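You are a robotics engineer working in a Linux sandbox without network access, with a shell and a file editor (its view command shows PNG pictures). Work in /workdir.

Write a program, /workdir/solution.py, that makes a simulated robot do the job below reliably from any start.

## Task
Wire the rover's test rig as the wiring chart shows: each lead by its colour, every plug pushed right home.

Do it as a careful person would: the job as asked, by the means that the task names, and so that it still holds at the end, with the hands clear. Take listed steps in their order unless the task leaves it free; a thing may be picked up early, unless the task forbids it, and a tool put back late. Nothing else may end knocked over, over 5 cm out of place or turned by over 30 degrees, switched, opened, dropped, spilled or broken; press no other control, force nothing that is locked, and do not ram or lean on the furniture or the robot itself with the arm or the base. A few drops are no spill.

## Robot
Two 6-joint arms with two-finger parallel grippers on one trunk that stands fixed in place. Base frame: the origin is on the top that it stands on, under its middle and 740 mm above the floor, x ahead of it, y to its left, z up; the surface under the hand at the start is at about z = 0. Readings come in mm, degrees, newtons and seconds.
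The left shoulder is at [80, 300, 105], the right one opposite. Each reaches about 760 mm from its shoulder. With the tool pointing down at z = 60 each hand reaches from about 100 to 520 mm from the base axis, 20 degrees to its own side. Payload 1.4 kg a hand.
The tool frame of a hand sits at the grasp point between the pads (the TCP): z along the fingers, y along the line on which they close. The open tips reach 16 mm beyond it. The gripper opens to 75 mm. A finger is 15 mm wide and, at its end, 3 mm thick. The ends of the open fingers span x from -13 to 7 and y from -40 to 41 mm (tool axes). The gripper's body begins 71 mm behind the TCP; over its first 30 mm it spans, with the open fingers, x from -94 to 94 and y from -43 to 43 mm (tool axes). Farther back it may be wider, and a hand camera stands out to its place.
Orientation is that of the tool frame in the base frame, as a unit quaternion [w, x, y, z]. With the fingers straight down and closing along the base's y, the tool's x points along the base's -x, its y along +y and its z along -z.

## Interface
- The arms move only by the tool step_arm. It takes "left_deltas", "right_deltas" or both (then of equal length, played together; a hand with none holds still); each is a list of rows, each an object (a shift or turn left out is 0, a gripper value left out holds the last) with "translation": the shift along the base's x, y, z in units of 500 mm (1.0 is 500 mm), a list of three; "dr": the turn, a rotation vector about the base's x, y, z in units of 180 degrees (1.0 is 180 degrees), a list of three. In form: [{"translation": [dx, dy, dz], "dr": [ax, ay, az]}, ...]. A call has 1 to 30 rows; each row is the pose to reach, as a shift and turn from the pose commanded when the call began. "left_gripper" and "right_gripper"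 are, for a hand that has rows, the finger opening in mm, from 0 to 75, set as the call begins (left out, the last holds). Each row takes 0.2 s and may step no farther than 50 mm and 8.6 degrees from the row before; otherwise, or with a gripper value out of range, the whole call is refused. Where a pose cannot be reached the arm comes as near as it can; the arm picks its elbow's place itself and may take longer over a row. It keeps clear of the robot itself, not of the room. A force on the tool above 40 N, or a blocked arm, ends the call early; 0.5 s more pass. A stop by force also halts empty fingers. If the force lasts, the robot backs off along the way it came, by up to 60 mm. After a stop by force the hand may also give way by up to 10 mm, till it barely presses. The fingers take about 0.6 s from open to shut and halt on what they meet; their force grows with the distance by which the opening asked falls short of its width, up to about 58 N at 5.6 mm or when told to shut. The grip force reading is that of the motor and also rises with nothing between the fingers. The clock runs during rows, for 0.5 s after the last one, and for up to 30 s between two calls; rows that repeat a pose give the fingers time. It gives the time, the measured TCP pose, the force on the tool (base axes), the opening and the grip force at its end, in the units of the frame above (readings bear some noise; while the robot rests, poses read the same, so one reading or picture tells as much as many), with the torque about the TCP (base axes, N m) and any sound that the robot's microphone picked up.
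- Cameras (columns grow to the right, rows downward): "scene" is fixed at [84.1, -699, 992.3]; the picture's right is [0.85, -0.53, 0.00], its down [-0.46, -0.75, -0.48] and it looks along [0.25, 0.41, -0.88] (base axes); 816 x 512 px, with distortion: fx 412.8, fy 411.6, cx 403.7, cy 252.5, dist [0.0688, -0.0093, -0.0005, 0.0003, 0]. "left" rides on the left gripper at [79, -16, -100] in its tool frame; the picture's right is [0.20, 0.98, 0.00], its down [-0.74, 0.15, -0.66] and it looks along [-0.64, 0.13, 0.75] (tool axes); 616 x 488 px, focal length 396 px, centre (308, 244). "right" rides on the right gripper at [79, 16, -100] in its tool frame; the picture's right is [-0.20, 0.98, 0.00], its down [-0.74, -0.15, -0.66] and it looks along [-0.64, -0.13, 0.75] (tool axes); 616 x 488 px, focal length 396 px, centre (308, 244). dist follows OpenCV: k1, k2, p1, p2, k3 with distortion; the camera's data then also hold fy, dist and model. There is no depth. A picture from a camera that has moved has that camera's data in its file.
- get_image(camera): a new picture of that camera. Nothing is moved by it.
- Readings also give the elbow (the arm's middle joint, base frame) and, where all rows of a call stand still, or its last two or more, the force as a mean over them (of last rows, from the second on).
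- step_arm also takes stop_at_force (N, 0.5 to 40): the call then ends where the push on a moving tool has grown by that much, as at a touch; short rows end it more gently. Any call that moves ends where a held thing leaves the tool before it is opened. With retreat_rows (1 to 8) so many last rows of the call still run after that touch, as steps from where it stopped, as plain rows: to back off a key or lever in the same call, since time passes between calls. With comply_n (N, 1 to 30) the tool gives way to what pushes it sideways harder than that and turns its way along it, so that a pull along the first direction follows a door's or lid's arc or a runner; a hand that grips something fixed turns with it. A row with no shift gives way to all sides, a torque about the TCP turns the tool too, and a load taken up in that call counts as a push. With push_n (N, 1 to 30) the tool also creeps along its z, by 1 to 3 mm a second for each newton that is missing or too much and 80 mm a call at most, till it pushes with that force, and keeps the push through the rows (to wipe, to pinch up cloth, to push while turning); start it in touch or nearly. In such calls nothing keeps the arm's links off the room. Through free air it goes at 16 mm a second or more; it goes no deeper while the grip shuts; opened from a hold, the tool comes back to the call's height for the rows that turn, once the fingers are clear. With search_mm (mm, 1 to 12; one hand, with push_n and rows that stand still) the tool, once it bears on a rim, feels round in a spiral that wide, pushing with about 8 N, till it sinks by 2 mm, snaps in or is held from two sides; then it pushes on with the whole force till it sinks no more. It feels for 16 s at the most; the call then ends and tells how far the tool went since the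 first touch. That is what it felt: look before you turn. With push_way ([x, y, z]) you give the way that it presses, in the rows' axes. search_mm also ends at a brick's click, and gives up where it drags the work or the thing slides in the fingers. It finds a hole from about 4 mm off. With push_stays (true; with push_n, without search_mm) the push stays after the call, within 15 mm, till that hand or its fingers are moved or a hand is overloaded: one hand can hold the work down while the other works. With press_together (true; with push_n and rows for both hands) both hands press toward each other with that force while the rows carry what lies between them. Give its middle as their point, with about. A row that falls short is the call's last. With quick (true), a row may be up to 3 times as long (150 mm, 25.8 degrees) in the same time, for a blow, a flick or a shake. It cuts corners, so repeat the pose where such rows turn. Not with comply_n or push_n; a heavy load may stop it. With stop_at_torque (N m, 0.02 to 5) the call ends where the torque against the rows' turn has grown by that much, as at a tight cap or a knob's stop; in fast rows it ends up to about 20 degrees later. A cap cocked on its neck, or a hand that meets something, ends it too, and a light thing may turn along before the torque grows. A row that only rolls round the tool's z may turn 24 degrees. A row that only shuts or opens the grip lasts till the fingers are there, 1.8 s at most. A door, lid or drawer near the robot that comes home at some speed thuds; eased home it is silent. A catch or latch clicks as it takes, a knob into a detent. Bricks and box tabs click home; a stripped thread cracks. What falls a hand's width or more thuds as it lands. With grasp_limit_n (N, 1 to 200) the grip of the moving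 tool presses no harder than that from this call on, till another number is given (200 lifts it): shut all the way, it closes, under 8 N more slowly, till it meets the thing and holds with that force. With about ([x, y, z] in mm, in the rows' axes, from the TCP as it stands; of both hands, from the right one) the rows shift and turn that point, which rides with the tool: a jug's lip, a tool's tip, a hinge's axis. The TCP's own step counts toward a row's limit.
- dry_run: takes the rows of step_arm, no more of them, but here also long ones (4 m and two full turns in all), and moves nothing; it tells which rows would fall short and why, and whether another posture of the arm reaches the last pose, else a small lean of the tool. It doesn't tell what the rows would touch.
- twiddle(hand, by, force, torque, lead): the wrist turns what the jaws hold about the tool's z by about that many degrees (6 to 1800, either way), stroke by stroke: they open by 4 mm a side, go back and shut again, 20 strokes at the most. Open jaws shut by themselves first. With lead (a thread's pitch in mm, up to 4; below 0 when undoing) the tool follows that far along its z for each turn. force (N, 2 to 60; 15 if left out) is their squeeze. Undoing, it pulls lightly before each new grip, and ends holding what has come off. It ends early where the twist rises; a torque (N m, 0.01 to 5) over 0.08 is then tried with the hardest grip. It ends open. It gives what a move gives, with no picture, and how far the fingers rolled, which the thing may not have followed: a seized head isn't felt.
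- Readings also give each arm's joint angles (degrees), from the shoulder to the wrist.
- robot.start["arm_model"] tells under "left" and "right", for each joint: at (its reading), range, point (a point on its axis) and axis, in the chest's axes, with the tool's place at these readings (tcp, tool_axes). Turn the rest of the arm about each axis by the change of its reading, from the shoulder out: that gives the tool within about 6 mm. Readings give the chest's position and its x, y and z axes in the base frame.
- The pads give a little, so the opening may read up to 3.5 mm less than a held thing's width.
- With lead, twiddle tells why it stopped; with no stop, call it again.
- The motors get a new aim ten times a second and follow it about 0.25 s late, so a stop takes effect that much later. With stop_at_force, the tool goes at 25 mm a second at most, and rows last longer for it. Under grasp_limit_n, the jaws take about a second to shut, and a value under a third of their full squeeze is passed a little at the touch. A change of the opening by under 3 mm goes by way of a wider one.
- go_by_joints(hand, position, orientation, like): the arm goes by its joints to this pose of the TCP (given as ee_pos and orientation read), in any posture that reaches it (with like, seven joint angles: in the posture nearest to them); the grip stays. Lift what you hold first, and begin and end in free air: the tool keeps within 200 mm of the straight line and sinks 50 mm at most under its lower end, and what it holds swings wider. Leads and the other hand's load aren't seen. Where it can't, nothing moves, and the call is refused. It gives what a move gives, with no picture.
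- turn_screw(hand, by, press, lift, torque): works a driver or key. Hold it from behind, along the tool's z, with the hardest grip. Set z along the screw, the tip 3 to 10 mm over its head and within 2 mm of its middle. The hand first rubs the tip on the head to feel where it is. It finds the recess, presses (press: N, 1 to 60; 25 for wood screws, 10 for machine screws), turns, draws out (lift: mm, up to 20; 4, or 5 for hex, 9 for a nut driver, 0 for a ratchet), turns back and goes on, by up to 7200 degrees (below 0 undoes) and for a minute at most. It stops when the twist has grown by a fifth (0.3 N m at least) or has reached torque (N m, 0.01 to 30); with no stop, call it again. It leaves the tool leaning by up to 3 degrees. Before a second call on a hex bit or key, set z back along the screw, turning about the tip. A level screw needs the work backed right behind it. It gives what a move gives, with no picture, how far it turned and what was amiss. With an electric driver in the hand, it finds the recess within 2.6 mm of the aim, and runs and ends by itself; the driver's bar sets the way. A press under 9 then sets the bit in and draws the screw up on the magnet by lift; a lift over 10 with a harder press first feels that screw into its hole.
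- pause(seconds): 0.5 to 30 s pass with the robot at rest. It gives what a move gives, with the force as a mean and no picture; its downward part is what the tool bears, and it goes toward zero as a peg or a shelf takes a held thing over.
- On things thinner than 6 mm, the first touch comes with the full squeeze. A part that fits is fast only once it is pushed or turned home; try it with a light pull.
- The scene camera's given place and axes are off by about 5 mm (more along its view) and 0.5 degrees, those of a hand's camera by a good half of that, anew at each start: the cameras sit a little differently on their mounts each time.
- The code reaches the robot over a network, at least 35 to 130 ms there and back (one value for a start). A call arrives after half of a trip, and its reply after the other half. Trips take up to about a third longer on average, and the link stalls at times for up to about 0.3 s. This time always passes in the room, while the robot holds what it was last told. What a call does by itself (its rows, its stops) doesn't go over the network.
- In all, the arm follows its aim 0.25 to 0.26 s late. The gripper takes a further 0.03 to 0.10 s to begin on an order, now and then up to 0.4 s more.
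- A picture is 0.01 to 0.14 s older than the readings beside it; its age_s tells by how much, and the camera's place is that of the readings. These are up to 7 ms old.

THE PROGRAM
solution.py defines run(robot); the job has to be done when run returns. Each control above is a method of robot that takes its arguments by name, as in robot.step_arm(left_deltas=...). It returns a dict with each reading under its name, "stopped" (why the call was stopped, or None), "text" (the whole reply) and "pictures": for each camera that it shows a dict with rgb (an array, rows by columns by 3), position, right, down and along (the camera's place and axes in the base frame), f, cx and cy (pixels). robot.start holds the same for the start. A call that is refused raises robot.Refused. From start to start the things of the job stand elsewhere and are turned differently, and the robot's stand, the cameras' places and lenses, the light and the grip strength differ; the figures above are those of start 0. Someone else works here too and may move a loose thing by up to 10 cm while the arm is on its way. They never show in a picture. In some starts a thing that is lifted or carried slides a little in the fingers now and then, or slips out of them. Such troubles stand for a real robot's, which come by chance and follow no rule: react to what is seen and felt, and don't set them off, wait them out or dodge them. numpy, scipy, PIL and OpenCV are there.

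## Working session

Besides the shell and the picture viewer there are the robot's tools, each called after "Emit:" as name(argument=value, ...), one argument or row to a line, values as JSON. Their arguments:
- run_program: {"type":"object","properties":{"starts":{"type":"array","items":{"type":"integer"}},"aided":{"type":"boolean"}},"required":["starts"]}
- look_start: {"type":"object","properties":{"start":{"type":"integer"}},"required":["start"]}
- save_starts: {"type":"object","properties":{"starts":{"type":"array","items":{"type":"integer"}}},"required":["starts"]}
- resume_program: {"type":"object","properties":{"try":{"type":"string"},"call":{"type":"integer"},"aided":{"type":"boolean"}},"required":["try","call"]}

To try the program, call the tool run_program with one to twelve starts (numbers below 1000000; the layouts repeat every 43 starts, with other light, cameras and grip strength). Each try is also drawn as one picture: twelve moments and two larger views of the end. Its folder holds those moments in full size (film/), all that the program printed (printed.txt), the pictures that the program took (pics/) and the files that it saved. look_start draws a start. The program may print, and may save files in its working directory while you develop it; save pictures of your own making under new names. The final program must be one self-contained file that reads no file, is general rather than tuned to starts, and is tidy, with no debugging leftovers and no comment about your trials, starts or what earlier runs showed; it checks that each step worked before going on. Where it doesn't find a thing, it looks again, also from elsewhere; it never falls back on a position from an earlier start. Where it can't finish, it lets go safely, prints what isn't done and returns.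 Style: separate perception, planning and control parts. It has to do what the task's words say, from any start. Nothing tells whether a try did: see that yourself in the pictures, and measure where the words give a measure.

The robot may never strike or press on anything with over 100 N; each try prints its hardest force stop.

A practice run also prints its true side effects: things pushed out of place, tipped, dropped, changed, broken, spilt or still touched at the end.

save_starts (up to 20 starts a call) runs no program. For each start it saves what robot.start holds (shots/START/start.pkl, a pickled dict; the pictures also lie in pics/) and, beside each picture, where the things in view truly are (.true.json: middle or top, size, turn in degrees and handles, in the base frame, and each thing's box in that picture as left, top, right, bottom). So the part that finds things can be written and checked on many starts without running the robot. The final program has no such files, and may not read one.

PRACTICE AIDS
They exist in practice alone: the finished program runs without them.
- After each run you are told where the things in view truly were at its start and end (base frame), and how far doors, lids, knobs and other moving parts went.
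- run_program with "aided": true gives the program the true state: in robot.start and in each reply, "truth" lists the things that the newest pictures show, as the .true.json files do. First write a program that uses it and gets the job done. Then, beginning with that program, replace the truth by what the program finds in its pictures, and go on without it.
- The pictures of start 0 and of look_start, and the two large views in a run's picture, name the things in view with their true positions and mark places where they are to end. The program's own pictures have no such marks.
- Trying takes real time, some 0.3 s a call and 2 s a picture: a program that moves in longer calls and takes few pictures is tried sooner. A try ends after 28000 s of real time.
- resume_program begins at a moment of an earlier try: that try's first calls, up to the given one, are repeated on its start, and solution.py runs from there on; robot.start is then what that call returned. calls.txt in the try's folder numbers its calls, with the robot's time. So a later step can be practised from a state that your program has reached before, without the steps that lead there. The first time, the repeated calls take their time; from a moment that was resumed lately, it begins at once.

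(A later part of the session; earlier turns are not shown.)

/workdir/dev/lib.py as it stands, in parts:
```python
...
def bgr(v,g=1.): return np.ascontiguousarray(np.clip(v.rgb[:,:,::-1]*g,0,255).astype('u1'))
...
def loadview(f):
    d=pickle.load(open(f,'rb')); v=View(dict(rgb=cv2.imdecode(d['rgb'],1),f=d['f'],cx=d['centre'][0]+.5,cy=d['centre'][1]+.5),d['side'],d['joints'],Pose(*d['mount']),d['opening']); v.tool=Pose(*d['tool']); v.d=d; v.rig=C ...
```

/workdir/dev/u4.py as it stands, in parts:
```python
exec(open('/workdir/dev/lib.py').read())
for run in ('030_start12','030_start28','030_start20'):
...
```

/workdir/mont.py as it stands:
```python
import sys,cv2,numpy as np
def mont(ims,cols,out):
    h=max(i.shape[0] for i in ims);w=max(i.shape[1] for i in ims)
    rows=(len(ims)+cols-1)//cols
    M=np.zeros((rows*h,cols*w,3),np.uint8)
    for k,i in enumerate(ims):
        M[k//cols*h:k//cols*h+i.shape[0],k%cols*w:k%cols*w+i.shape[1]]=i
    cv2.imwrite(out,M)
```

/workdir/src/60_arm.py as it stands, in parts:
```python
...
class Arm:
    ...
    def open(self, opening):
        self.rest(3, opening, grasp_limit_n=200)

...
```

```bash
cd /workdir; cat src/60_arm.py src/70_scout.py src/72_hands.py
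```

```text
# ======================================================================================
# Control: the arms
# ======================================================================================

class Setback(Exception):
    """A step that did not work out; the job looks again and tries anew."""


class GiveUp(Exception):
    """Something without which the job cannot go on."""


class Link:
    """The robot, with its latest readings and the sounds heard so far."""

    def __init__(self, robot):
        self.robot = robot
        self.reply = robot.start
        self.sounds = []

    def call(self, control, **arguments):
        self.reply = getattr(self.robot, control)(**arguments)
        self.sounds += [line for line in self.reply["text"].splitlines() if "heard" in line]
        return self.reply

    def count(self, sound):
        return sum(line.count(sound) for line in self.sounds)


class Arm:
    """Moves one arm through true poses, leading each joint by the lag that its friction causes."""

    LAG = vec(0.4, 0.9, 0.95, 1.0, 0.9, 0.75)
    ROW_SHIFT, ROW_TURN, ROWS = 40, 7.5, 30

    def __init__(self, link, side, calibration):
        self.link, self.side, self.calibration = link, side, calibration
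        start = link.robot.start
        self.given_mount = tool_reading(start, side).inverse() @ camera_reading(start["pictures"][side])
        self.mount = self.given_mount
        self.lag = {1: self.LAG.copy(), -1: self.LAG.copy()}
        self.command = None
        self.yield_here()

    @property
    def joints(self):
        return inverse(self.side, tool_reading(self.link.reply, self.side))

    @property
    def pose(self):
        return self.calibration.tool(self.side, self.joints)

    @property
    def opening(self):
        return self.link.reply[self.side + "_gripper_width"]

    @property
    def squeeze(self):
        return self.link.reply[self.side + "_finger_force"]

    def joints_for(self, pose):
        q = self.calibration.joints(self.side, pose)
        if q is None:
            raise Setback("a pose is out of reach")
        return q

    def look(self):
        picture = self.link.robot.get_image(camera=self.side)["pictures"][self.side]
        joints = inverse(self.side, camera_reading(picture) @ self.given_mount.inverse())
        view = View(picture, self.side, joints, self.mount, self.opening)
        view.tool = self.calibration.tool(self.side, joints)
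        return view

    def yield_here(self):
        """Make the pose that the arm is in the commanded one."""
        reply, self.command = self.link.reply, self.joints
        self.link.call("go_by_joints", hand=self.side, position=list(reply[self.side + "_ee_pos"]),
                       orientation=list(reply[self.side + "_orientation"]))

    def play(self, commands, opening=None, **options):
        """Send joint commands, a row for each at the least."""
        rows = []
        for start, end in zip([self.command] + commands, commands):
            rows += self._rows_between(start, end)
        for first in range(0, len(rows), self.ROWS):
            batch = rows[first:first + self.ROWS]
            arguments = {self.side + "_deltas": self._deltas(batch), **options}
            if opening is not None:
                arguments[self.side + "_gripper"] = opening
            reply = self.link.call("step_arm", **arguments)
            self.command = batch[-1]
            if reply["stopped"] or "out of reach" in reply["text"]:
                self.yield_here()
                raise Setback(f"the {self.side} arm was stopped: {reply['stopped'] or 'out of reach'}")

    def rest(self, rows=2, opening=None, **options):
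        self.play([self.command] * rows, opening, **options)

    def follow(self, targets, load=0., **options):
        """Go through joint readings, with a `load` added to the commands."""
        q = self.joints
        lead = np.clip(self.command - q, -self.lag[-1], self.lag[1])
        commands = []
        for target in targets:
            moved = np.abs(target - q) > 0.08
            lead = np.where(moved, self.lead(np.sign(target - q)), lead)
            q = np.where(moved, target, q)
            commands.append(target + lead + load)
        self.play(commands + commands[-1:] * 2, **options)

    def lead(self, senses):
        return np.where(senses > 0, self.lag[1], -self.lag[-1])

    def line(self, goal, about=ORIGIN, step=25, **options):
        """Go straight, by `step` a row."""
        start = self.pose
        count = 1 + int(max(norm(goal.at(about) - start.at(about)) / step, norm(turn_of(goal.R @ start.R.T)) / 6))
        self.follow([self.joints_for(start.towards(goal, (i + 1) / count, about)) for i in range(count)], **options)

    def settle(self, goal, about=ORIGIN, within=1.2):
        """Take out what the last move fell short by."""
        target = self.joints_for(goal)
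        for _ in range(3):
            if norm(self.pose.at(about) - goal.at(about)) < within:
                return
            miss = target - self.joints
            taut = (self.command - self.joints) * np.sign(miss) > 0.5 * self.LAG
            command = np.where(taut, self.command + miss, target + 0.8 * self.lead(np.sign(miss)))
            self.play([np.where(np.abs(miss) < 0.1, self.command, command)] * 2)

    def loading(self, point, force):
        """The command beyond the joints' readings that presses a point of the tool on with this force."""
        torque = np.degrees(jacobian(self.side, self.joints, point)).T @ force / 1000
        return np.degrees(torque / STIFFNESS)

    def open(self, opening):
        self.rest(3, opening, grasp_limit_n=200)

    def grip_firmly(self):
        self.rest(4, 0, grasp_limit_n=200)

    def grip_lightly(self):
        """Ease a firm grip, so that a plug can swivel between the pads."""
        for _ in range(4):
            self.rest(3, grasp_limit_n=1)
            if self.squeeze < 7.5:
                return
            self.grip_firmly()
        raise Setback("the grip would not ease")

    @property
    def holds_plug(self):
        return 9 < self.opening < 12.8

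    def _rows_between(self, start, end):
        count = 1
        while True:
            joints = [start + (end - start) * i / count for i in range(count + 1)]
            poses = [forward(self.side, q) for q in joints]
            worst = max(max(norm(b.p - a.p) / self.ROW_SHIFT, norm(turn_of(b.R @ a.R.T)) / self.ROW_TURN)
                        for a, b in zip(poses, poses[1:]))
            if worst <= 1:
                return joints[1:]
            count = int(count * worst) + 1

    def _deltas(self, rows):
        start = forward(self.side, self.command)
        return [{"translation": list((pose.p - start.p) / 500), "dr": list(turn_of(pose.R @ start.R.T) / 180)}
                for pose in (forward(self.side, q) for q in rows)]


# ======================================================================================
# Control: looking about
# ======================================================================================

class Scout:
    """Moves the hand cameras about, and keeps the room and the calibration up to date with what they see."""

    def __init__(self, arms, room, planner):
        self.arms, self.room, self.planner = arms, room, planner
        self.calibration = room.calibration
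        self.marks = RigMarks()
        self.worker = None

    def travel(self, arm, pose, opening=None):
        """Take an empty hand to a pose, with the other arm out of its way."""
        for other in self.arms.values():
            if other is not arm:
                self.park(other)
        arm.follow(self.planner.route(arm.side, arm.joints, arm.joints_for(pose)), opening=opening)

    def park(self, arm):
        goal = self.planner.aloft(np.zeros(6))
        if np.abs(arm.joints - goal).max() > 4:
            arm.follow(self.planner.route(arm.side, arm.joints, goal))

    def look(self, arm):
        view = arm.look()
        self.register(view)
        return view

    def register(self, view):
        """Correct a view's pose by the rig's marks in it, also if the rig has been moved; tell whether it worked."""
        expected = (view.sample(view.clear, self.room.rig.at(MARKS[None])) > 0.9).sum()
        for reach, least in ((8, 3), (35, 5), (130, 6)):
            if expected >= (least if reach < 20 else 10) and self._take_marks(view, reach, least):
                return reach < 20 or self._take_marks(view, 8, 3)
        return False

    def _take_marks(self, view, reach, least):
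        marks, pixels = self.marks.find(view, self.room.rig, reach)
        taken = len(marks) >= least and (self.calibration.update(view, marks, pixels) or (
            len(marks) >= 6 and self.calibration.update(view, marks, pixels, rig_moved=True)))
        view.tool = self.calibration.tool(view.side, view.joints)
        return taken

    def measure_cameras(self):
        """Find each camera's place on its hand, from a picture that shows the fingertips against the table."""
        for arm in self.arms.values():
            arm.open(75)
            mount = measure_mount(arm.look())
            for turn, reach in ((0, 170), (-35, 170), (35, 170), (60, 200), (20, 260)):
                if mount is not None:
                    break
                facing = MIRROR[arm.side] * turn
                self.travel(arm, Pose(FOOT[arm.side] + level(facing) * reach + UP * 135, hand_axes(facing, 0)))
                mount = measure_mount(arm.look())
            arm.mount = mount or arm.mount

    def find_rig(self):
        """Look over the table between the arms till the sockets show."""
        for (turn, reach, tilt), side in product(((25, 215, 8), (5, 260, 10), (50, 250, 10), (25, 150, 0),
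                                                  (30, 320, 15), (-20, 230, 8)), reversed(SIDES)):
            arm, facing = self.arms[side], MIRROR[side] * turn
            self.calibration.guess_rig(Pose(FOOT[side] + level(facing) * (reach + 15), rot_z(-90)))
            self.travel(arm, Pose(FOOT[side] + level(facing) * reach + UP * (140 + tilt), hand_axes(facing, tilt)))
            view = arm.look()
            if self._take_marks(view, 150, 7) and self._take_marks(view, 8, 6):
                self.marks.learn(view, self.room.rig)
                self.worker = min(self.arms.values(), key=lambda a: norm(FOOT[a.side] - self.room.rig.p))
                return
        raise GiveUp("the rig was not found")

    def calibrate(self):
        """Look at the rig from several sides, with both arms."""
        rig, worker = self.room.rig, self.worker
        for u, v, distance, turn in ((0, 20, 220, 0), (-75, 45, 175, 25), (75, 45, 175, -25), (0, 30, 170, -50),
                                     (0, 30, 170, 50)):
            pose = self.planner.viewpoint(worker.side, worker.mount, rig.at(vec(u, v, TOP + 5)), distance,
                                          heading(rig.R[:, 1]) + turn)
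            if pose is not None:
                self.travel(worker, pose)
                view = worker.look()
                if self.register(view):
                    self.marks.learn(view, self.room.rig)

    def calibrate_helper(self):
        helper = next(arm for arm in self.arms.values() if arm is not self.worker)
        for u, distance in ((50, 220), (20, 290)):
            spot = self.room.rig.at(vec(u * MIRROR[helper.side], 35, TOP + 5))
            pose = self.planner.viewpoint(helper.side, helper.mount, spot, distance)
            if pose is not None:
                self.travel(helper, pose)
                self.look(helper)

    def sight_plugs(self, view, colour):
        """Note the loose plugs of a colour that a picture shows, and forget those that it should show and does not."""
        def ground_at(spot):
            return self.room.ground_at(spot) if self.room.in_sight(view.camera.p, spot) else None

        tethered = self.room.anchor(colour) is not None
        found = find_plugs(view, colour, ground_at, tethered, 4)
        kept = [plug for plug in self.room.plugs[colour]
                if all(norm(plug.middle - new.middle) > 45 for new in found)
                and not (shows(view, plug) and norm(plug.middle - view.camera.p) < 300)]
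        self.room.plugs[colour] = sorted(found + kept, key=lambda plug: -plug.score)[:1 if tethered else 2]
        return found

    def search(self, spots, colours, distance, enough):
        """Look for loose plugs at one spot after another, till `enough` says so."""
        views = []
        for spot in spots:
            if enough():
                return
            if self.room.ground_at(spot) is None or any(self._covers(view, spot) for view in views):
                continue
            for arm in sorted(self.arms.values(), key=lambda a: norm(FOOT[a.side] - spot) - 120 * (a is self.worker)):
                pose = self.planner.viewpoint(arm.side, arm.mount, spot, distance)
                if pose is not None:
                    self.travel(arm, pose, 75)
                    views.append(self.look(arm))
                    for colour in colours:
                        self.sight_plugs(views[-1], colour)
                    break

    @staticmethod
    def _covers(view, spot):
        around = spot + np.array([[level(yaw) * 45 for yaw in range(0, 360, 45)]])
        return norm(spot - view.camera.p) < 430 and view.sample(view.clear, around).min() > 0.5

    def table_spots(self):
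        """Spots all over the table, wing by wing."""
        middle = self.room.rig.p[1]
        return [vec(x, middle + wing * aside, BODY_RADIUS) for wing in (-1, 1) for aside in (380, 500, 260, 130, 0)
                for x in (560, 440, 320, 200, 650, 110)]

    def survey(self, colours):
        self.search(self.table_spots(), colours, 290, lambda: all(len(self.room.plugs[c]) == 2 for c in colours))


# ======================================================================================
# Control: handling plugs
# ======================================================================================

class Handler:
    """Picks plugs up, lays them down and swivels them in the grip."""

    def __init__(self, scout):
        self.scout, self.room, self.planner = scout, scout.room, scout.planner

    def inspect(self, arm, plug, pin_away):
        """Look closely at a plug; give it as it really lies, and the picture."""
        facing = plug.yaw + (0 if pin_away else 180)
        if plug.dip > 15:
            facing += np.clip(wrap(heading(plug.middle - FOOT[arm.side]) - facing) * 9, -70, 70)
        pose = self.planner.viewpoint(arm.side, arm.mount, plug.middle, 185, facing)
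        if pose is None:
            raise Setback(f"there is no view of the {plug.colour} plug")
        self.scout.travel(arm, pose, GRIP_OPENING)
        view = self.scout.look(arm)
        near = [new for new in self.scout.sight_plugs(view, plug.colour) if norm(new.middle - plug.middle) < 60]
        if not near:
            self.room.plugs[plug.colour] = [known for known in self.room.plugs[plug.colour] if known is not plug]
            raise Setback(f"the {plug.colour} plug is not where it was seen")
        return near[0], view

    def pick(self, arm, plug, grasp):
        """Take a plug in a firm grip; give it as it lay, and the grasp as it was made."""
        plug, first = self.inspect(arm, plug, grasp.pin_away)
        grasp = self.planner.regrasp(grasp, plug)
        if grasp is None:
            raise Setback(f"the {plug.colour} plug lies out of reach")
        tethered, ground = self.room.anchor(plug.colour) is not None, self.room.ground_at(plug.tip) or 0
        self.scout.travel(arm, grasp.pose(plug).shifted(UP * 32))
        closer = fit_plug([first, self.scout.look(arm)], plug, ground, tethered, 4)
        if closer.score > 0.5 and norm(closer.middle - plug.middle) < 20:
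            plug = closer
        pose = grasp.pose(plug)
        arm.line(pose.shifted(UP * 16), GRIP_POINT, 12)
        arm.settle(pose.shifted(UP * 16), GRIP_POINT)
        if plug.middle[2] - ground < 10:
            self.touch_down(arm, pose)
        else:
            arm.line(pose, GRIP_POINT, 6)
            arm.settle(pose, GRIP_POINT)
        arm.grip_firmly()
        if not arm.holds_plug:
            raise Setback(f"the fingers did not close on the {plug.colour} plug alone")
        return plug, grasp

    @staticmethod
    def touch_down(arm, pose):
        """Lower the hand toward a pose, and past it, till the table stops it."""
        arm.line(pose.shifted(UP * 7), GRIP_POINT, 5)
        height = arm.pose.at(GRIP_POINT)[2]
        for depth in np.arange(-4, 14, 3):
            arm.follow([arm.joints_for(pose.shifted(-UP * depth))])
            before, height = height, arm.pose.at(GRIP_POINT)[2]
            if before - height < 1.2 and height - (pose.at(GRIP_POINT)[2] - depth) > 2:
                return

    def tow(self, arm, pose):
        arm.follow(self.planner.towing_route(arm.side, arm.joints, arm.joints_for(pose)))
        if not arm.holds_plug:
            raise Setback("the plug slipped out of the fingers")

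    def let_go(self, arm):
        """Open the fingers and draw the hand back."""
        arm.open(GRIP_OPENING)
        pose = arm.pose
        arm.line(pose.shifted(UP * 20 - pose.R[:, 2] * 25), step=12)

    def relay(self, arm, plug, grasp, laid):
        """Lay a plug somewhere else, towing its lead."""
        plug, grasp = self.pick(arm, plug, grasp)
        goal = grasp.pose(Plug(laid.colour, laid.middle + UP * (plug.middle[2] - plug.lowest - BODY_RADIUS),
                               plug_axis(laid.yaw, plug.dip)))
        self.tow(arm, goal.shifted(UP * 20))
        arm.line(goal.shifted(UP * 2), GRIP_POINT, 6)
        self.let_go(arm)

    def swivel(self, arm, plan):
        """Turn the held plug to the work slant: its pin bears on the rig while the hand circles round it."""
        ahead = level(plan.yaw)
        self.tow(arm, plan.pose(0).shifted(UP * 25 - ahead * 10))
        before = self.room.rig
        self.scout.look(arm)
        moved = self.room.rig @ before.inverse()
        plan.contact, plan.yaw = moved.at(plan.contact), heading(moved.R @ ahead)
        ready = plan.pose(0).shifted(-ahead * 6)
        arm.line(ready, GRIP_POINT, 8)
        arm.settle(ready, GRIP_POINT, 1.5)
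        arm.grip_lightly()
        push = 0.8
        for share in np.r_[np.linspace(0, 1, 9), 1, 1, 1]:
            pose = plan.pose(share)
            arm.follow([arm.joints_for(pose)], load=arm.loading(GRIP_POINT, ahead * push))
            behind = (pose.at(GRIP_POINT) - arm.pose.at(GRIP_POINT)) @ ahead
            push = np.clip(push + 0.12 * behind, 0, 4)
            if share == 1 and behind < 1.5:
                break
        arm.grip_firmly()
        arm.line(arm.pose.shifted(-ahead * 6))
        arm.line(arm.pose.shifted(UP * (TOP + 22 - plan.contact[2])))
```

```bash
cd /workdir; cat dev/hooks.py dev/f2.py dev/lib.py; cat m.py z.py; ls runs/033_start12 runs/033_start12/views; tail -50 runs/033_start12/printed.txt
```

```text
# ---------------------------------------------------------------- development hooks
import pickle, os, time as _time
np.set_printoptions(precision=1,suppress=True,linewidth=220)
class Dev:
    n=0; rigs=[]; views=[]; truth=[]; link=None; calls=0
def say(*a): print(f'[{Dev.calls}]',*a)
class Spy:
    def __init__(s,r): s._r=r; s.start=r.start; s.Refused=r.Refused
    def __getattr__(s,k):
        f=getattr(s._r,k)
        def g(**a):
            Dev.calls+=1; r=f(**a)
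            if k=='get_image': Dev.truth=r.get('truth') or []; Dev.rigs=Dev.rigs or [t for t in Dev.truth if t['name']=='test rig']
            for l in r.get('text','').splitlines():
                if k!='dry_run' and ('heard' in l or 'reach' in l): say('   !',l[:200])
            if r.get('stopped'): say('   ! stopped',r['stopped'])
            return r
        return g
_look=Arm.look
def look(self):
    v=_look(self); import traceback
    d=dict(rgb=cv2.imencode('.png',v.rgb.astype('u1'))[1],f=v.f,centre=v.centre,side=v.side,joints=v.joints,mount=(v.mount.p,v.mount.R),opening=v.opening,
           tool=(v.tool.p,v.tool.R),state=self.calibration.state.copy(),truth=Dev.truth,who=[f.name for f in traceback.extract_stack()[-5:-1]],call=Dev.calls)
    os.makedirs('views',exist_ok=True); pickle.dump(d,open(f'views/{Dev.calls:04d}.pkl','wb')); return v
Arm.look=look
def true_plugs(col,cal=None):
    out=[]
    for t in Dev.truth:
        if t['name']==col+' jack plug':
            a,b=t['yaw']+90,t['tilt']; out.append((vec(*t['centre']),vec(sin(b)*cos(a),sin(b)*sin(a),cos(b))))
    return out
def trace(cls,*names):
    for n in names:
        def wrap_(f,n=n):
            def g(self,*a,**k):
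                say('>',n,*[short(x) for x in a]); t=_time.process_time()
                try: r=f(self,*a,**k)
                except Setback as e: say('  SETBACK in',n,e); raise
                if r is not None: say('  <',n,short(r),'%.0fs'%(_time.process_time()-t))
                return r
            return g
        setattr(cls,n,wrap_(getattr(cls,n)))
def short(x):
    if isinstance(x,Plug): return f'{x.colour}{x.middle} y{x.yaw:.0f} d{x.dip:.0f} s{x.score:.2f}'
    if isinstance(x,Arm): return x.side
    if isinstance(x,Grasp): return f'G({x.side} t{x.tilt} {"away" if x.pin_away else "toward"})'
    if isinstance(x,Swivel): return f'S({Dev.room.rig.local(x.contact)} y{x.yaw:.0f} a{x.slant:.0f} t{x.last_tilt})'
    if isinstance(x,Pose): return f'P({x.p})'
    if isinstance(x,View): return 'view'
    if isinstance(x,(tuple,list)): return '['+' '.join(short(y) for y in x[:6])+']'
    if isinstance(x,float): return '%.2f'%x
    return str(x)[:60]
def held_truth(arm,col,msg=''):
    "true plug in the tool frame, by way of the rig"
    T=arm.link.robot.get_image(camera='scene').get('truth') or []; T=T+(arm.link.robot.get_image(camera=arm.side).get('truth') or []); Dev.truth=T; P=arm.pose
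    for c,a in true_plugs(col):
        c=Dev.to_world.at(c); a=Dev.to_world.R@a
        if norm(c-P.p)<45:
            t=[(lambda d:angle_of(d[0],d[2]))(P.R.T@(-a*vec(s,s,1))) for s in (1,-1)]
            say('   truth',msg,'centre in tool',P.local(c),'slant %.0f or %.0f'%tuple(t),'w',arm.opening,arm.squeeze); return
    say('   truth',msg,'not seen; w',arm.opening)
def set_world(room,robot):
    T=[t for t in (robot.start.get('truth') or [])+Dev.rigs if t['name']=='test rig']
    Dev.room=room; Dev.to_world=Pose(ORIGIN,np.eye(3))
    if T:
        r=T[0]; true=Pose(vec(*r['centre'][:2],0)+rot_z(r['yaw'])@[0,-60,0],rot_z(r['yaw'])); Dev.to_world=room.rig@true.inverse(); say('rig error',room.rig.p-true.p,heading(Dev.to_world.R[:,0]))
trace(Scout,'measure_cameras','find_rig','calibrate','calibrate_helper','survey'); trace(Handler,'inspect','pick','relay','swivel')
def run(robot):
    link=Link(Spy(robot)); cal=Calibration(); arms={s:Arm(link,s,cal) for s in SIDES}; room=Room(cal); cal.guess_rig(Pose(vec(290,0,0),rot_z(-90))); P=Planner(room); S=Scout(arms,room,P); H=Handler(S)
    S.measure_cameras(); S.find_rig(); S.calibrate(); W=S.worker; set_world(room,robot)
    for z,tilt,v in ((250,40,-20),(200,55,-10)):
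        g=Pose(room.rig.at(vec(0,v,z)),room.rig.R@hand_axes(90,tilt))
        if P.can(W.side,g): S.travel(W,g); S.look(W)
    S.calibrate_helper(); say({s:cal.state[cal.ARM[s]][:6] for s in SIDES}); S.survey(COLOURS)
    for c in COLOURS: say(short(room.plugs[c]))
    for c in COLOURS:
        for k in range(3):
            try:
                E=room.plugs[c]; G=[(g,e) for e in E for g in [P.grasp(W.side,e,True)] if g]
                if not G:
                    R=P.relay(W.side,E)
                    if not R: break
                    e,g,laid,dr=R; H.relay(arms[g.side],e,g,laid); room.plugs[c]=[laid,dr or next((x for x in E if x is not e),laid)]; continue
                g,e=G[0]; e,g=H.pick(W,e,g); home=W.pose; held_truth(W,c,'picked'); sw=P.swivel(W.side,e,g.slant(e)); H.swivel(W,sw); held_truth(W,c,'swivelled')
                tip=vec(11,0,38)
                for spot in ((-130,0,35),(-60,35,50),(0,-8,TOP+15),(0,-8,TOP+5)):
                    W.line(Pose.placing(tip,room.rig.at(vec(*spot[:2],max(spot[2],60))),room.rig.R@hand_axes(90,20)),tip)
                    W.line(Pose.placing(tip,room.rig.at(vec(*spot)),room.rig.R@hand_axes(90,20)),tip); S.look(W)
                W.line(W.pose.shifted(UP*30)); H.tow(W,home.shifted(UP*30)); H.let_go(W); break
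            except Setback as x:
                say('setback',x)
                for a in arms.values():
                    if a.opening<20: H.let_go(a)
import glob,pickle,sys,time,json; sys.path.insert(0,'/workdir'); from mont import mont
for f in sorted(glob.glob('/workdir/src/*.py')): exec(compile(open(f).read(),f,'exec'))
np.set_printoptions(precision=2,suppress=True,linewidth=200)
def bgr(v,g=1.): return np.ascontiguousarray(np.clip(v.rgb[:,:,::-1]*g,0,255).astype('u1'))
def draw(im,v,p,col=(0,255,0),txt=''):
    px=np.clip(v.project(p.point([-14,0,16,28,46])),-999,2000).astype(int); cv2.line(im,px[0],px[-1],col,1); cv2.circle(im,px[0],2,(0,0,255),-1); cv2.circle(im,px[1],2,(255,0,0),-1)
    P,_=pixels_round(v,p); 
    if len(P):
        d=outline_distance(v,p,P); e=P[np.abs(d)<.6]; im[e[:,1],e[:,0]]=col
    cv2.putText(im,txt,px[2]+[14,0],0,.45,col,1)
def loadview(f):
    d=pickle.load(open(f,'rb')); v=View(dict(rgb=cv2.imdecode(d['rgb'],1),f=d['f'],cx=d['centre'][0]+.5,cy=d['centre'][1]+.5),d['side'],d['joints'],Pose(*d['mount']),d['opening']); v.tool=Pose(*d['tool']); v.d=d; v.rig=Calibration._rig(d['state']); return v
import sys,glob,cv2
from mont import mont
# usage: m.py cols scale files...
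cols=int(sys.argv[1]);k=float(sys.argv[2]);ims=[]
for f in sys.argv[3:]:
    i=cv2.imread(f); i=cv2.resize(i,None,fx=k,fy=k,interpolation=cv2.INTER_AREA if k<1 else cv2.INTER_CUBIC)
    cv2.putText(i,f.split('/')[-1][:-4],(5,15),0,0.5,(0,255,255),1); ims.append(i)
mont(ims,cols,'v/m.png')
import sys,cv2
from mont import mont
# z.py cols scale x y w h gain files
cols=int(sys.argv[1]);k=float(sys.argv[2]);x,y,w,h=map(int,sys.argv[3:7]);g=float(sys.argv[7]);ims=[]
for f in sys.argv[8:]:
    i=cv2.convertScaleAbs(cv2.imread(f)[y:y+h,x:x+w],alpha=g); i=cv2.resize(i,None,fx=k,fy=k,interpolation=cv2.INTER_CUBIC)
    cv2.putText(i,f.split('/')[-1][:-4],(5,15),0,0.5,(0,255,255),1); ims.append(i)
mont(ims,cols,'v/m.png')
runs/033_start12:
calls.txt
film
film.png
pics
printed.txt
solution.py
views

runs/033_start12/views:
0004.pkl
0006.pkl
0009.pkl
0011.pkl
0013.pkl
0015.pkl
0017.pkl
0019.pkl
0021.pkl
0023.pkl
0026.pkl
0028.pkl
0031.pkl
0033.pkl
0035.pkl
0037.pkl
0039.pkl
0041.pkl
0043.pkl
0045.pkl
0047.pkl
0049.pkl
0051.pkl
[2] > measure_cameras
[6] > find_rig
[9] > calibrate
[19] rig error [ 0.1 -3.1  0. ] -0.7383899583032717
[23] > calibrate_helper
[28] {'left': array([-0.6,  0.4,  0.6,  2.4,  0. ,  1.1]), 'right': array([ 0.9,  0.3, -0. ,  0. ,  0.8, -3.2])}
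[28] > survey [red green blue yellow white]
[53]    ! left hand out of reach, approached as far as the arm can: row 21 (row 21: the arm would meet the other arm; short by 39.0 mm and 4.0 degrees)
[54]   SETBACK in survey the left arm was stopped: out of reach
Traceback (most recent call last):
  File "solution.py", line 1449, in run
    S.calibrate_helper(); say({s:cal.state[cal.ARM[s]][:6] for s in SIDES}); S.survey(COLOURS)
                                                                             ~~~~~~~~^^^^^^^^^
  File "solution.py", line 1412, in g
    try: r=f(self,*a,**k)
           ~^^^^^^^^^^^^^
  File "solution.py", line 1266, in survey
    self.search(self.table_spots(), colours, 290, lambda: all(len(self.room.plugs[c]) == 2 for c in colours))
    ~~~~~~~~~~~^^^^^^^^^^^^^^^^^^^^^^^^^^^^^^^^^^^^^^^^^^^^^^^^^^^^^^^^^^^^^^^^^^^^^^^^^^^^^^^^^^^^^^^^^^^^^^
  File "solution.py", line 1248, in search
    self.travel(arm, pose, 75)
    ~~~~~~~~~~~^^^^^^^^^^^^^^^
  File "solution.py", line 1148, in travel
    arm.follow(self.planner.route(arm.side, arm.joints, arm.joints_for(pose)), opening=opening)
    ~~~~~~~~~~^^^^^^^^^^^^^^^^^^^^^^^^^^^^^^^^^^^^^^^^^^^^^^^^^^^^^^^^^^^^^^^^^^^^^^^^^^^^^^^^^
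  File "solution.py", line 1067, in follow
    self.play(commands + commands[-1:] * 2, **options)
    ~~~~~~~~~^^^^^^^^^^^^^^^^^^^^^^^^^^^^^^^^^^^^^^^^^
  File "solution.py", line 1052, in play
    raise Setback(f"the {self.side} arm was stopped: {reply['stopped'] or 'out of reach'}")
<run_path>.Setback: the left arm was stopped: out of reach
```

```bash
cd /workdir; cat mont.py; cat > dev/vw.py <<'E'
# vw.py run cols scale first last : montage of saved views
exec(open('/workdir/dev/lib.py').read())
run,cols,k=sys.argv[1],int(sys.argv[2]),float(sys.argv[3]); a,b=int(sys.argv[4]),int(sys.argv[5])
ims=[]
for f in sorted(glob.glob(f'/workdir/runs/{run}*/views/*.pkl')):
    n=int(f[-8:-4])
    if a<=n<=b:
        v=loadview(f); im=cv2.resize(bgr(v,float(sys.argv[6]) if len(sys.argv)>6 else 1),None,fx=k,fy=k,interpolation=cv2.INTER_AREA); cv2.putText(im,f"{n} {v.side[0]} {v.d['who'][-2]}",(4,12),0,.42,(0,255,255),1); ims.append(im)
mont(ims,cols,'/workdir/v/m.png')
E
python3 dev/vw.py 033 4 0.55 20 60
```

```text
import sys,cv2,numpy as np
def mont(ims,cols,out):
    h=max(i.shape[0] for i in ims);w=max(i.shape[1] for i in ims)
    rows=(len(ims)+cols-1)//cols
    M=np.zeros((rows*h,cols*w,3),np.uint8)
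    for k,i in enumerate(ims):
        M[k//cols*h:k//cols*h+i.shape[0],k%cols*w:k%cols*w+i.shape[1]]=i
    cv2.imwrite(out,M)
```

View /workdir/v/m.png

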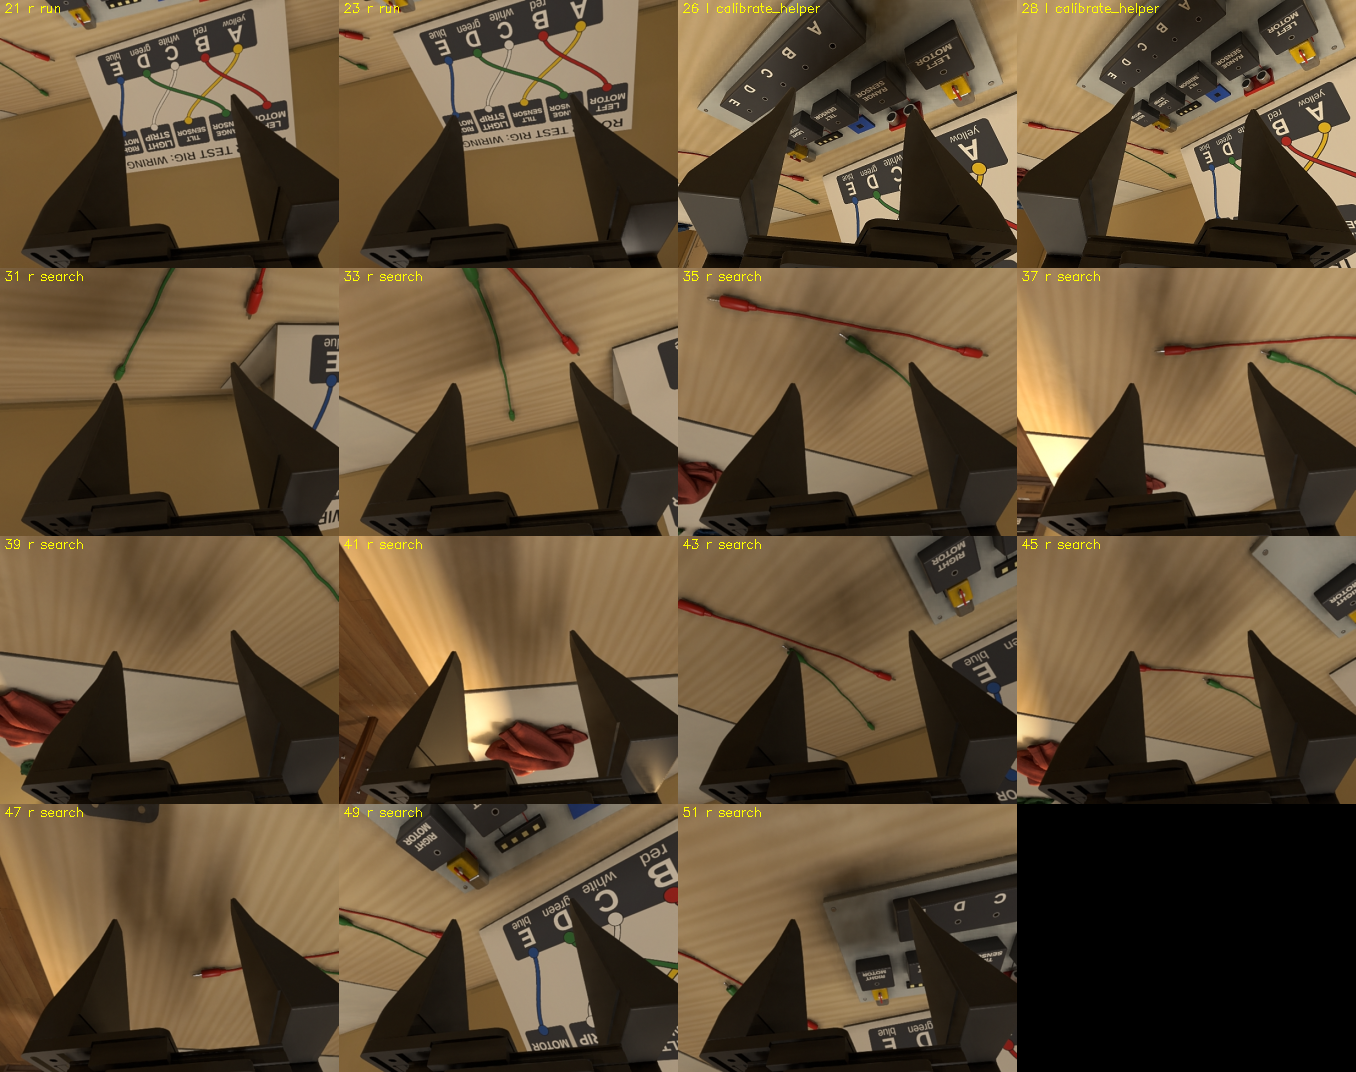

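View /workdir/runs/033_start12/film.png

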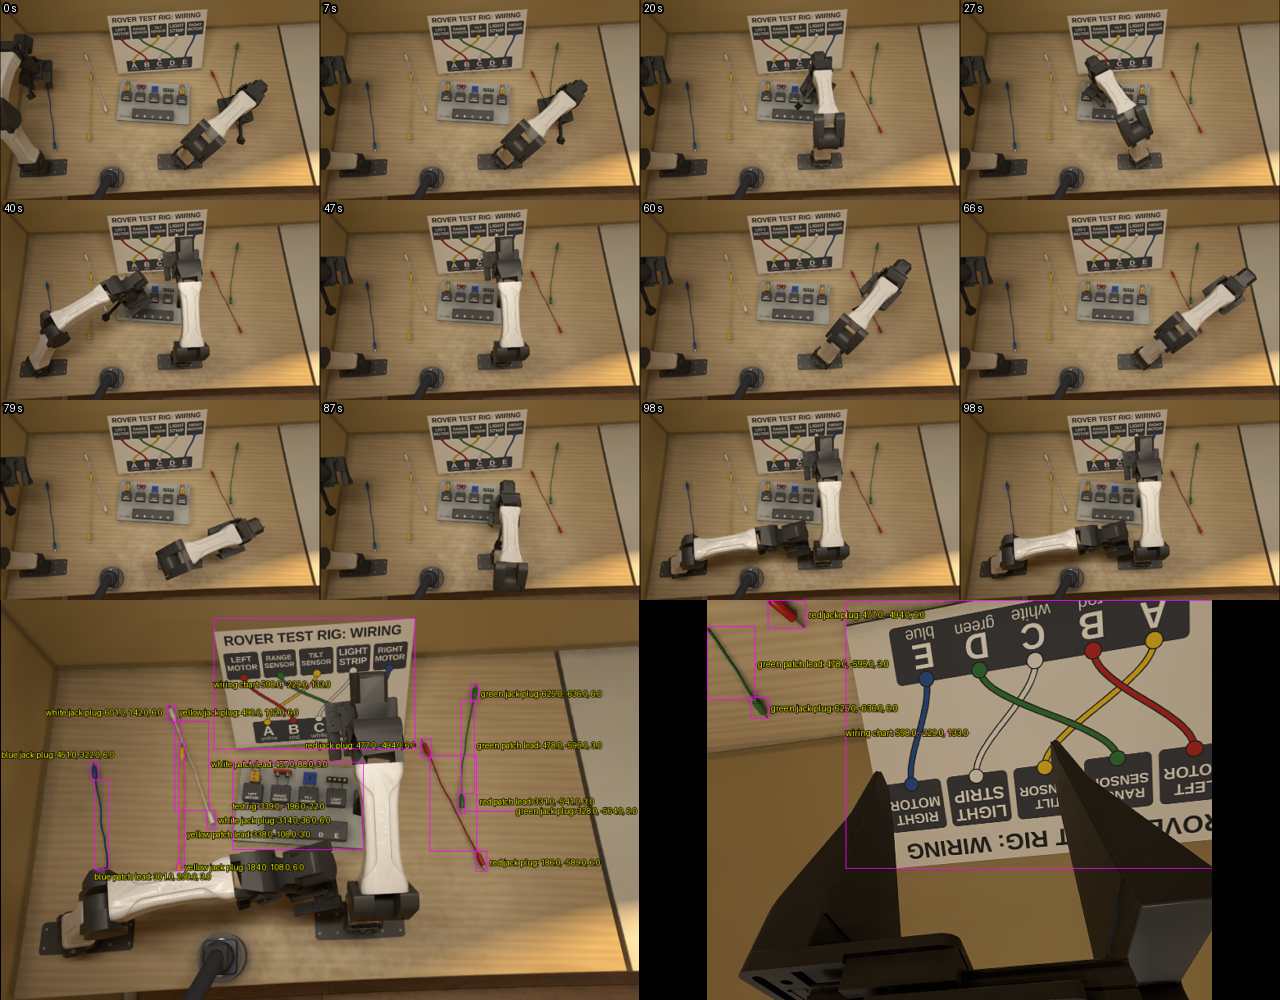

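```bash
cd /workdir; grep -l search_mm dev/*.py; grep -n "search_mm\|push_n" dev/e*.py | cut -c1-260; for i in $(ls runs); do echo -n "$i: "; grep -c "snap" runs/$i/printed.txt; done 2>/dev/null | tr '\n' ' '; cat dev/e19.py; tail -40 runs/029_start12/printed.txt | cut -c1-200
```

```text
dev/e12.py
dev/e12.py:9:        b.last=robot.step_arm(right_deltas=[{}]*3,push_n=16,search_mm=6,push_way=[0,0,-1])
004_start12: 0 005_start12: 0 006_start12: 0 007_start12: 0 008_start12: 0 008_start22: 0 008_start31: 0 009_start12: 0 010_start12: 0 011_start12: 0 012_start12: 0 013_start12: 1 014_start12: 0 015_start12: 0 015_start20: 0 015_start31: 0 016_start28: 0 016_start8: 0 017_start28: 0 017_start8: 0 018_start12: 1 019_start12: 0 020_start12: 0 021_start12: 0 022_start12: 0 023_start12: 0 024_start12: 0 025_start12: 0 026_start12: 0 027_start12: 0 028_start12: 0 029_start12: 0 030_start12: 0 030_start20: 0 030_start28: 0 031_start12: 0 032_start12: 0 033_start12: 0 def run(robot):
    rng=np.random.default_rng(1); b=Bot(robot)
    A={h:Arm(b,h) for h in ('left','right')}
    for a in A.values(): a.sync()
    rig=None
    for c in ('scene','left','right'):
        for t in robot.get_image(camera=c)['truth']:
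            if t['name']=='test rig': rig=t
    if rig is None:
        a=A['left']; p,R=a.pose(); a.line([250,520,150],tool(50,10))
        rig=[t for t in robot.get_image(camera='scene')['truth'] if t['name']=='test rig'][0]
    print(rig); c=np.array(rig['centre'])*[1,1,0]; Rr=rz(rig['yaw']); h='right' if c[1]<0 else 'left'; a=A[h]; C=c+Rr@[0,-60,0]
    p,R=a.pose(); a.line(p+[0,0,25],R,grip=0); n=0; log=[]
    while n<26:
        yaw=rig['yaw']+90+rng.uniform(-100,100)*(rng.random()<.6)+rng.uniform(-15,15); t=rng.uniform(-10,42)
        p=C+Rr@[rng.uniform(-130,130),rng.uniform(10,110),rng.uniform(75,140)]; R=tool(yaw,t)@rx(rng.uniform(-8,8)); q=ik(h,p,R)
        if q is None or (q<LO+6).any() or (q>HI-6).any(): continue
        cam=p+R@[79,0,-100]
        if np.hypot(cam[0]-60,abs(cam[1])-300)<110 or p[0]>400 or np.hypot(cam[0],cam[1])<90: continue
        Rc=R@np.array([[0,1,0],[-.75,0,-.66],[-.66,0,.75]]).T
        S=np.array([C+Rr@[(i-2)*w,v,39.5] for w,v in ((36,0),(66,82)) for i in range(5)]); Q=(S-cam)@Rc; uv=Q[:,:2]/Q[:,2:]*396
        vis=(np.abs(uv[:,0])<270)&(np.abs(uv[:,1])<215)&(np.abs(uv[:,0])>(uv[:,1]+75)*.75)
        if vis.sum()<6 or vis[:5].sum()<2 or vis[5:].sum()<2: continue
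        if min(fk(h,a.cmd+(q-a.cmd)*k)[0][2] for k in np.linspace(0,1,9))<68: continue
        n+=1; s=rng.choice([-1,1],6)*np.array([2,2.2,2.5,4,4,4])
        for d in (1,-1):
            a.play([q+s*d]); q0=a.q(); a.play([q]*2); r=robot.get_image(camera=h)
            log.append(dict(h=h,cmd=a.cmd,q=a.q(),q0=q0,pic=r['pictures'][h],rig=rig,last={k:v for k,v in b.last.items() if k!='pictures'}))
    pickle.dump(log,open('log.pkl','wb'))
   held  c [-0.6 -0.9 12.7] alpha -20 tip uvz [157.3  20.5  54.3] tilt 30 w 10.9 57.3
   held  c [-1.5 -2.6 11.7] alpha -21 tip uvz [132.6  43.6  72.3] tilt 48 w 10.9 56.8
   held at wall c [ 1.2 -2.  10.6] alpha -21 tip uvz [130.5  44.4  28.3] tilt 48 w 10.9 55.9
   held light c [ 1.9 -2.3 11. ] alpha -20 tip uvz [130.2  44.4  28.3] tilt 48 w 12.1 5.8
   pivot [ 2.2 -2.3 10. ] 24.065688475350942
   held th 48 err [ 0.   0.4 -3.4] c [ 2.6 -0.8 11.2] alpha -19 tip uvz [130.3  53.1  25. ] tilt 47 w 12.1 6.2
   held th 43 err [-0.9 -1.3 -1.7] c [ 2.4 -1.7 11.5] alpha -19 tip uvz [130.3  53.1  28. ] tilt 47 w 12.1 5.0
   held th 38 err [-0.3 -1.7 -1.7] c [ 2.3 -1.  10.9] alpha -17 tip uvz [130.2  53.5  29.3] tilt 45 w 12.1 5.0
   held th 33 err [-0.4 -2.7 -2.2] c [ 3.3 -1.1 11.1] alpha -15 tip uvz [130.2  52.9  28.7] tilt 43 w 12.1 5.2
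   held th 28 err [-0.5 -3.2 -2.3] c [ 3.6 -1.1 11. ] alpha -11 tip uvz [130.1  52.6  28.6] tilt 39 w 12.1 5.4
   held th 23 err [-0.5 -3.8 -3.8] c [ 4.  -1.  11.2] alpha -8 tip uvz [130.   52.5  26.8] tilt 36 w 12.1 5.4
   held th 18 err [-0.3 -3.1 -1.3] c [ 4.7 -0.6 11. ] alpha -2 tip uvz [129.8  52.7  28.6] tilt 31 w 12.1 5.9
   held th 13 err [-0.1 -4.  -2.1] c [ 5.2 -0.3 11.7] alpha 1 tip uvz [129.5  52.5  26.9] tilt 28 w 12.1 5.7
   held th 8 err [-0.3 -3.6 -3.2] c [ 5.2 -1.2 10.9] alpha 6 tip uvz [130.4  52.7  26. ] tilt 23 w 12.1 6.1
   held done c [10.2 -2.4 10.7] alpha 7 tip uvz [130.6  51.5  64.3] tilt 25 w 10.9 57.1
   held  c [11.  -2.5 10.2] alpha 7 tip uvz [130.7  50.5  64.3] tilt 25 w 10.9 57.1
   held  c [-2.1  1.  13.5] alpha 5 tip uvz [-134.5   98.9   44. ] tilt 1 w 10.9 56.7
   held  c [ 4.9 -4.6 13.1] alpha 6 tip uvz [-138.8   87.    47. ] tilt 1 w 10.9 57.3
   held  c [-1.4  2.5 13.5] alpha 6 tip uvz [-127.    97.5   49. ] tilt 1 w 10.9 57.2
```

```bash
cd /workdir; cat dev/e12.py; grep -l "search_mm" runs/*/solution.py; for r in $(grep -l "search_mm" runs/*/solution.py); do cut -c1-330 $(dirname $r)/printed.txt | tail -30; done; echo; tail -25 runs/018_start12/printed.txt | cut -c1-220
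```

```text
def run(robot):
    b=Bot(robot); A=Arm(b,'right',[1,.15,-1.33,1.78,.54,-2.9]); A.sync()
    C=np.array([279,-187.5,0]); Rr=rz(-96)
    def at(u,v,z): return C+Rr@[u,v,z]
    al=np.radians(14); tip=np.array([-7,0,18.])+25*np.array([np.sin(al),0,np.cos(al)])
    for du,dv in ((0,0),(3,0),(0,3),(-3,-2),(2,-4)):
        A.go(at(-36+du,dv,46),tool(-6,14),about=tip); print('== offset',du,dv); A.truth('red')
        t0=b.last['time']
        b.last=robot.step_arm(right_deltas=[{}]*3,push_n=16,search_mm=6,push_way=[0,0,-1])
        print([l for l in b.last['text'].split('\n') if not l.startswith(('left','right_','chest','time'))],b.last['time']-t0); A.show('after'); A.truth('red'); b.snap('right')
        A.sync(); p0,R0=fk('right',A.cmd)
        for k in range(1,9):
            A.play([ik('right',p0+[0,0,5*k],R0)]); A.show('  pull')
            if A.pose()[0][2]>84: break
        A.truth('red')
runs/018_start12/solution.py
after 158.4 p [ 274.7 -151.7   79.9] z [ 16.2   1.8 -54.9] F [5.4, 0.1, 9.7] w 11.0 56.8 e [ 0.5  2.4 -5.8  6.1  0.6  0.9]
   truth [289.0, -153.0, 65.0] -87.0 3 in tool [-9.7 -1.  18.3]
  pull 160.5 p [ 275.  -152.1   80.6] z [ 16.2   1.9 -54.9] F [-1.6, -1.0, -2.6] w 11.0 56.9 e [ 0.2 -0.1 -0.9  1.1  0.1 -0.1]
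  pull 161.3 p [ 274.2 -152.2   83.9] z [ 16.    1.7 -55. ] F [-1.2, -2.1, -4.3] w 11.0 57.4 e [ 0.1 -0.3 -1.1  1.1  0.1 -0. ]
  pull 162.2 p [ 272.9 -153.1   86.9] z [ 15.5   1.4 -55.1] F [-1.6, -1.9, -4.3] w 11.0 56.7 e [ 0.1 -0.5 -1.3  1.1  0.1 -0.1]
   truth [286.0, -155.0, 71.0] -87.0 3 in tool [-8.5 -1.6 18.9]
   settle 3 [ 1.  -1.  -0.3]
== offset -3 -2
   truth [284.0, -150.0, 70.0] -88.0 2 in tool [-8.8 -0.2 19.2]
["right joints allow a turn about the tool's z of: [70.0, -170.0]", 'the right tool went since the first touch: [-0.1, -1.3, -0.5]'] 18.80000000000001
after 185.5 p [ 276.8 -144.4   79.4] z [ 17.6   2.8 -54.5] F [3.2, -0.6, 9.6] w 11.0 57.3 e [ 0.7  2.4 -6.7  6.6  0.7  0.9]
   truth [291.0, -146.0, 65.0] -87.0 5 in tool [-9.3 -1.5 18. ]
  pull 187.5 p [ 277.1 -144.2   80. ] z [ 17.7   2.9 -54.4] F [-0.2, -0.4, -2.2] w 11.0 57.6 e [ 0.  -0.1 -0.9  1.2  0.  -0.1]
  pull 188.3 p [ 274.7 -145.8   81.9] z [ 17.2   2.5 -54.6] F [-1.0, -1.5, -3.6] w 11.0 57.2 e [-0.  -0.3 -1.4  1.1  0.  -0. ]
  pull 189.2 p [ 273.5 -146.5   86.2] z [ 16.8   2.2 -54.7] F [-0.2, -1.7, -4.3] w 11.0 57.0 e [-0.1 -0.4 -1.4  0.7 -0.1 -0.1]
   truth [287.0, -148.0, 70.0] -87.0 4 in tool [-8.3 -1.4 19.4]
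   settle 3 [ 0.3 -0.1 -1.2]
== offset 2 -4
   truth [281.0, -153.0, 70.0] -88.0 2 in tool [-9.1  0.6 18.3]
["right joints allow a turn about the tool's z of: [70.0, -170.0]", 'the right tool went since the first touch: [2.6, -0.6, -13.5]', 'heard: snap', 'stopped in row 3 (right hand): it sank and bears again, or is held from two sides; the commanded pose is now the measured one'] 8.900000000000006
after 202.5 p [ 270.7 -152.3   66.7] z [ 15.    0.  -55.3] F [1.2, -0.4, 0.5] w 11.0 56.7 e [ 0.4 -0.7 -6.   7.3  0.1  0.4]
   truth [284.0, -153.0, 51.0] -88.0 2 in tool [-8.8  0.2 18.6]
  pull 204.5 p [ 270.5 -152.2   67. ] z [ 15.    0.  -55.3] F [-1.7, -0.2, -3.6] w 11.0 56.5 e [-0.  -0.2 -0.9  1.1  0.   0.1]
  pull 205.4 p [ 270.4 -152.2   67.2] z [ 15.   -0.1 -55.3] F [-3.1, -2.4, -8.5] w 11.0 57.2 e [-0.1 -0.5 -1.8  2.2 -0.1 -0. ]
  pull 206.2 p [ 269.5 -153.    67.9] z [ 14.7  -0.2 -55.4] F [-4.1, -2.9, -11.4] w 11.0 56.9 e [ 0.  -0.8 -2.5  2.8  0.   0.1]
  pull 207.1 p [ 267.  -154.2   71.1] z [ 14.1  -0.7 -55.5] F [-3.9, -2.6, -13.1] w 11.0 56.9 e [-0.2 -1.  -2.7  2.4 -0.1  0. ]
    heard: pop
  pull 207.9 p [ 268.6 -153.7   82.5] z [ 14.1  -0.7 -55.5] F [0.7, 0.2, -4.8] w 11.0 57.5 e [-0.  -1.  -1.1  0.9 -0.1  0. ]
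  pull 208.8 p [ 268.8 -153.6   87.8] z [ 14.1  -0.7 -55.5] F [-1.2, -0.6, -4.4] w 11.0 57.1 e [-0.  -1.  -1.   0.9 -0.1  0.1]
   truth [281.0, -155.0, 71.0] -88.0 2 in tool [-7.7 -0.5 19.3]

   truth [286.0, -155.0, 71.0] -87.0 3 in tool [-8.5 -1.6 18.9]
   settle 3 [ 1.  -1.  -0.3]
== offset -3 -2
   truth [284.0, -150.0, 70.0] -88.0 2 in tool [-8.8 -0.2 19.2]
["right joints allow a turn about the tool's z of: [70.0, -170.0]", 'the right tool went since the first touch: [-0.1, -1.3, -0.5]'] 18.80000000000001
after 185.5 p [ 276.8 -144.4   79.4] z [ 17.6   2.8 -54.5] F [3.2, -0.6, 9.6] w 11.0 57.3 e [ 0.7  2.4 -6.7  6.6  0.7  0.9]
   truth [291.0, -146.0, 65.0] -87.0 5 in tool [-9.3 -1.5 18. ]
  pull 187.5 p [ 277.1 -144.2   80. ] z [ 17.7   2.9 -54.4] F [-0.2, -0.4, -2.2] w 11.0 57.6 e [ 0.  -0.1 -0.9  1.2  0.  -0.1]
  pull 188.3 p [ 274.7 -145.8   81.9] z [ 17.2   2.5 -54.6] F [-1.0, -1.5, -3.6] w 11.0 57.2 e [-0.  -0.3 -1.4  1.1  0.  -0. ]
  pull 189.2 p [ 273.5 -146.5   86.2] z [ 16.8   2.2 -54.7] F [-0.2, -1.7, -4.3] w 11.0 57.0 e [-0.1 -0.4 -1.4  0.7 -0.1 -0.1]
   truth [287.0, -148.0, 70.0] -87.0 4 in tool [-8.3 -1.4 19.4]
   settle 3 [ 0.3 -0.1 -1.2]
== offset 2 -4
   truth [281.0, -153.0, 70.0] -88.0 2 in tool [-9.1  0.6 18.3]
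["right joints allow a turn about the tool's z of: [70.0, -170.0]", 'the right tool went since the first touch: [2.6, -0.6, -13.5]', 'heard: snap', 'stopped in row 3 (right hand): it sank and bears again, or is held from
after 202.5 p [ 270.7 -152.3   66.7] z [ 15.    0.  -55.3] F [1.2, -0.4, 0.5] w 11.0 56.7 e [ 0.4 -0.7 -6.   7.3  0.1  0.4]
   truth [284.0, -153.0, 51.0] -88.0 2 in tool [-8.8  0.2 18.6]
  pull 204.5 p [ 270.5 -152.2   67. ] z [ 15.    0.  -55.3] F [-1.7, -0.2, -3.6] w 11.0 56.5 e [-0.  -0.2 -0.9  1.1  0.   0.1]
  pull 205.4 p [ 270.4 -152.2   67.2] z [ 15.   -0.1 -55.3] F [-3.1, -2.4, -8.5] w 11.0 57.2 e [-0.1 -0.5 -1.8  2.2 -0.1 -0. ]
  pull 206.2 p [ 269.5 -153.    67.9] z [ 14.7  -0.2 -55.4] F [-4.1, -2.9, -11.4] w 11.0 56.9 e [ 0.  -0.8 -2.5  2.8  0.   0.1]
  pull 207.1 p [ 267.  -154.2   71.1] z [ 14.1  -0.7 -55.5] F [-3.9, -2.6, -13.1] w 11.0 56.9 e [-0.2 -1.  -2.7  2.4 -0.1  0. ]
    heard: pop
  pull 207.9 p [ 268.6 -153.7   82.5] z [ 14.1  -0.7 -55.5] F [0.7, 0.2, -4.8] w 11.0 57.5 e [-0.  -1.  -1.1  0.9 -0.1  0. ]
  pull 208.8 p [ 268.8 -153.6   87.8] z [ 14.1  -0.7 -55.5] F [-1.2, -0.6, -4.4] w 11.0 57.1 e [-0.  -1.  -1.   0.9 -0.1  0.1]
   truth [281.0, -155.0, 71.0] -88.0 2 in tool [-7.7 -0.5 19.3]
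```

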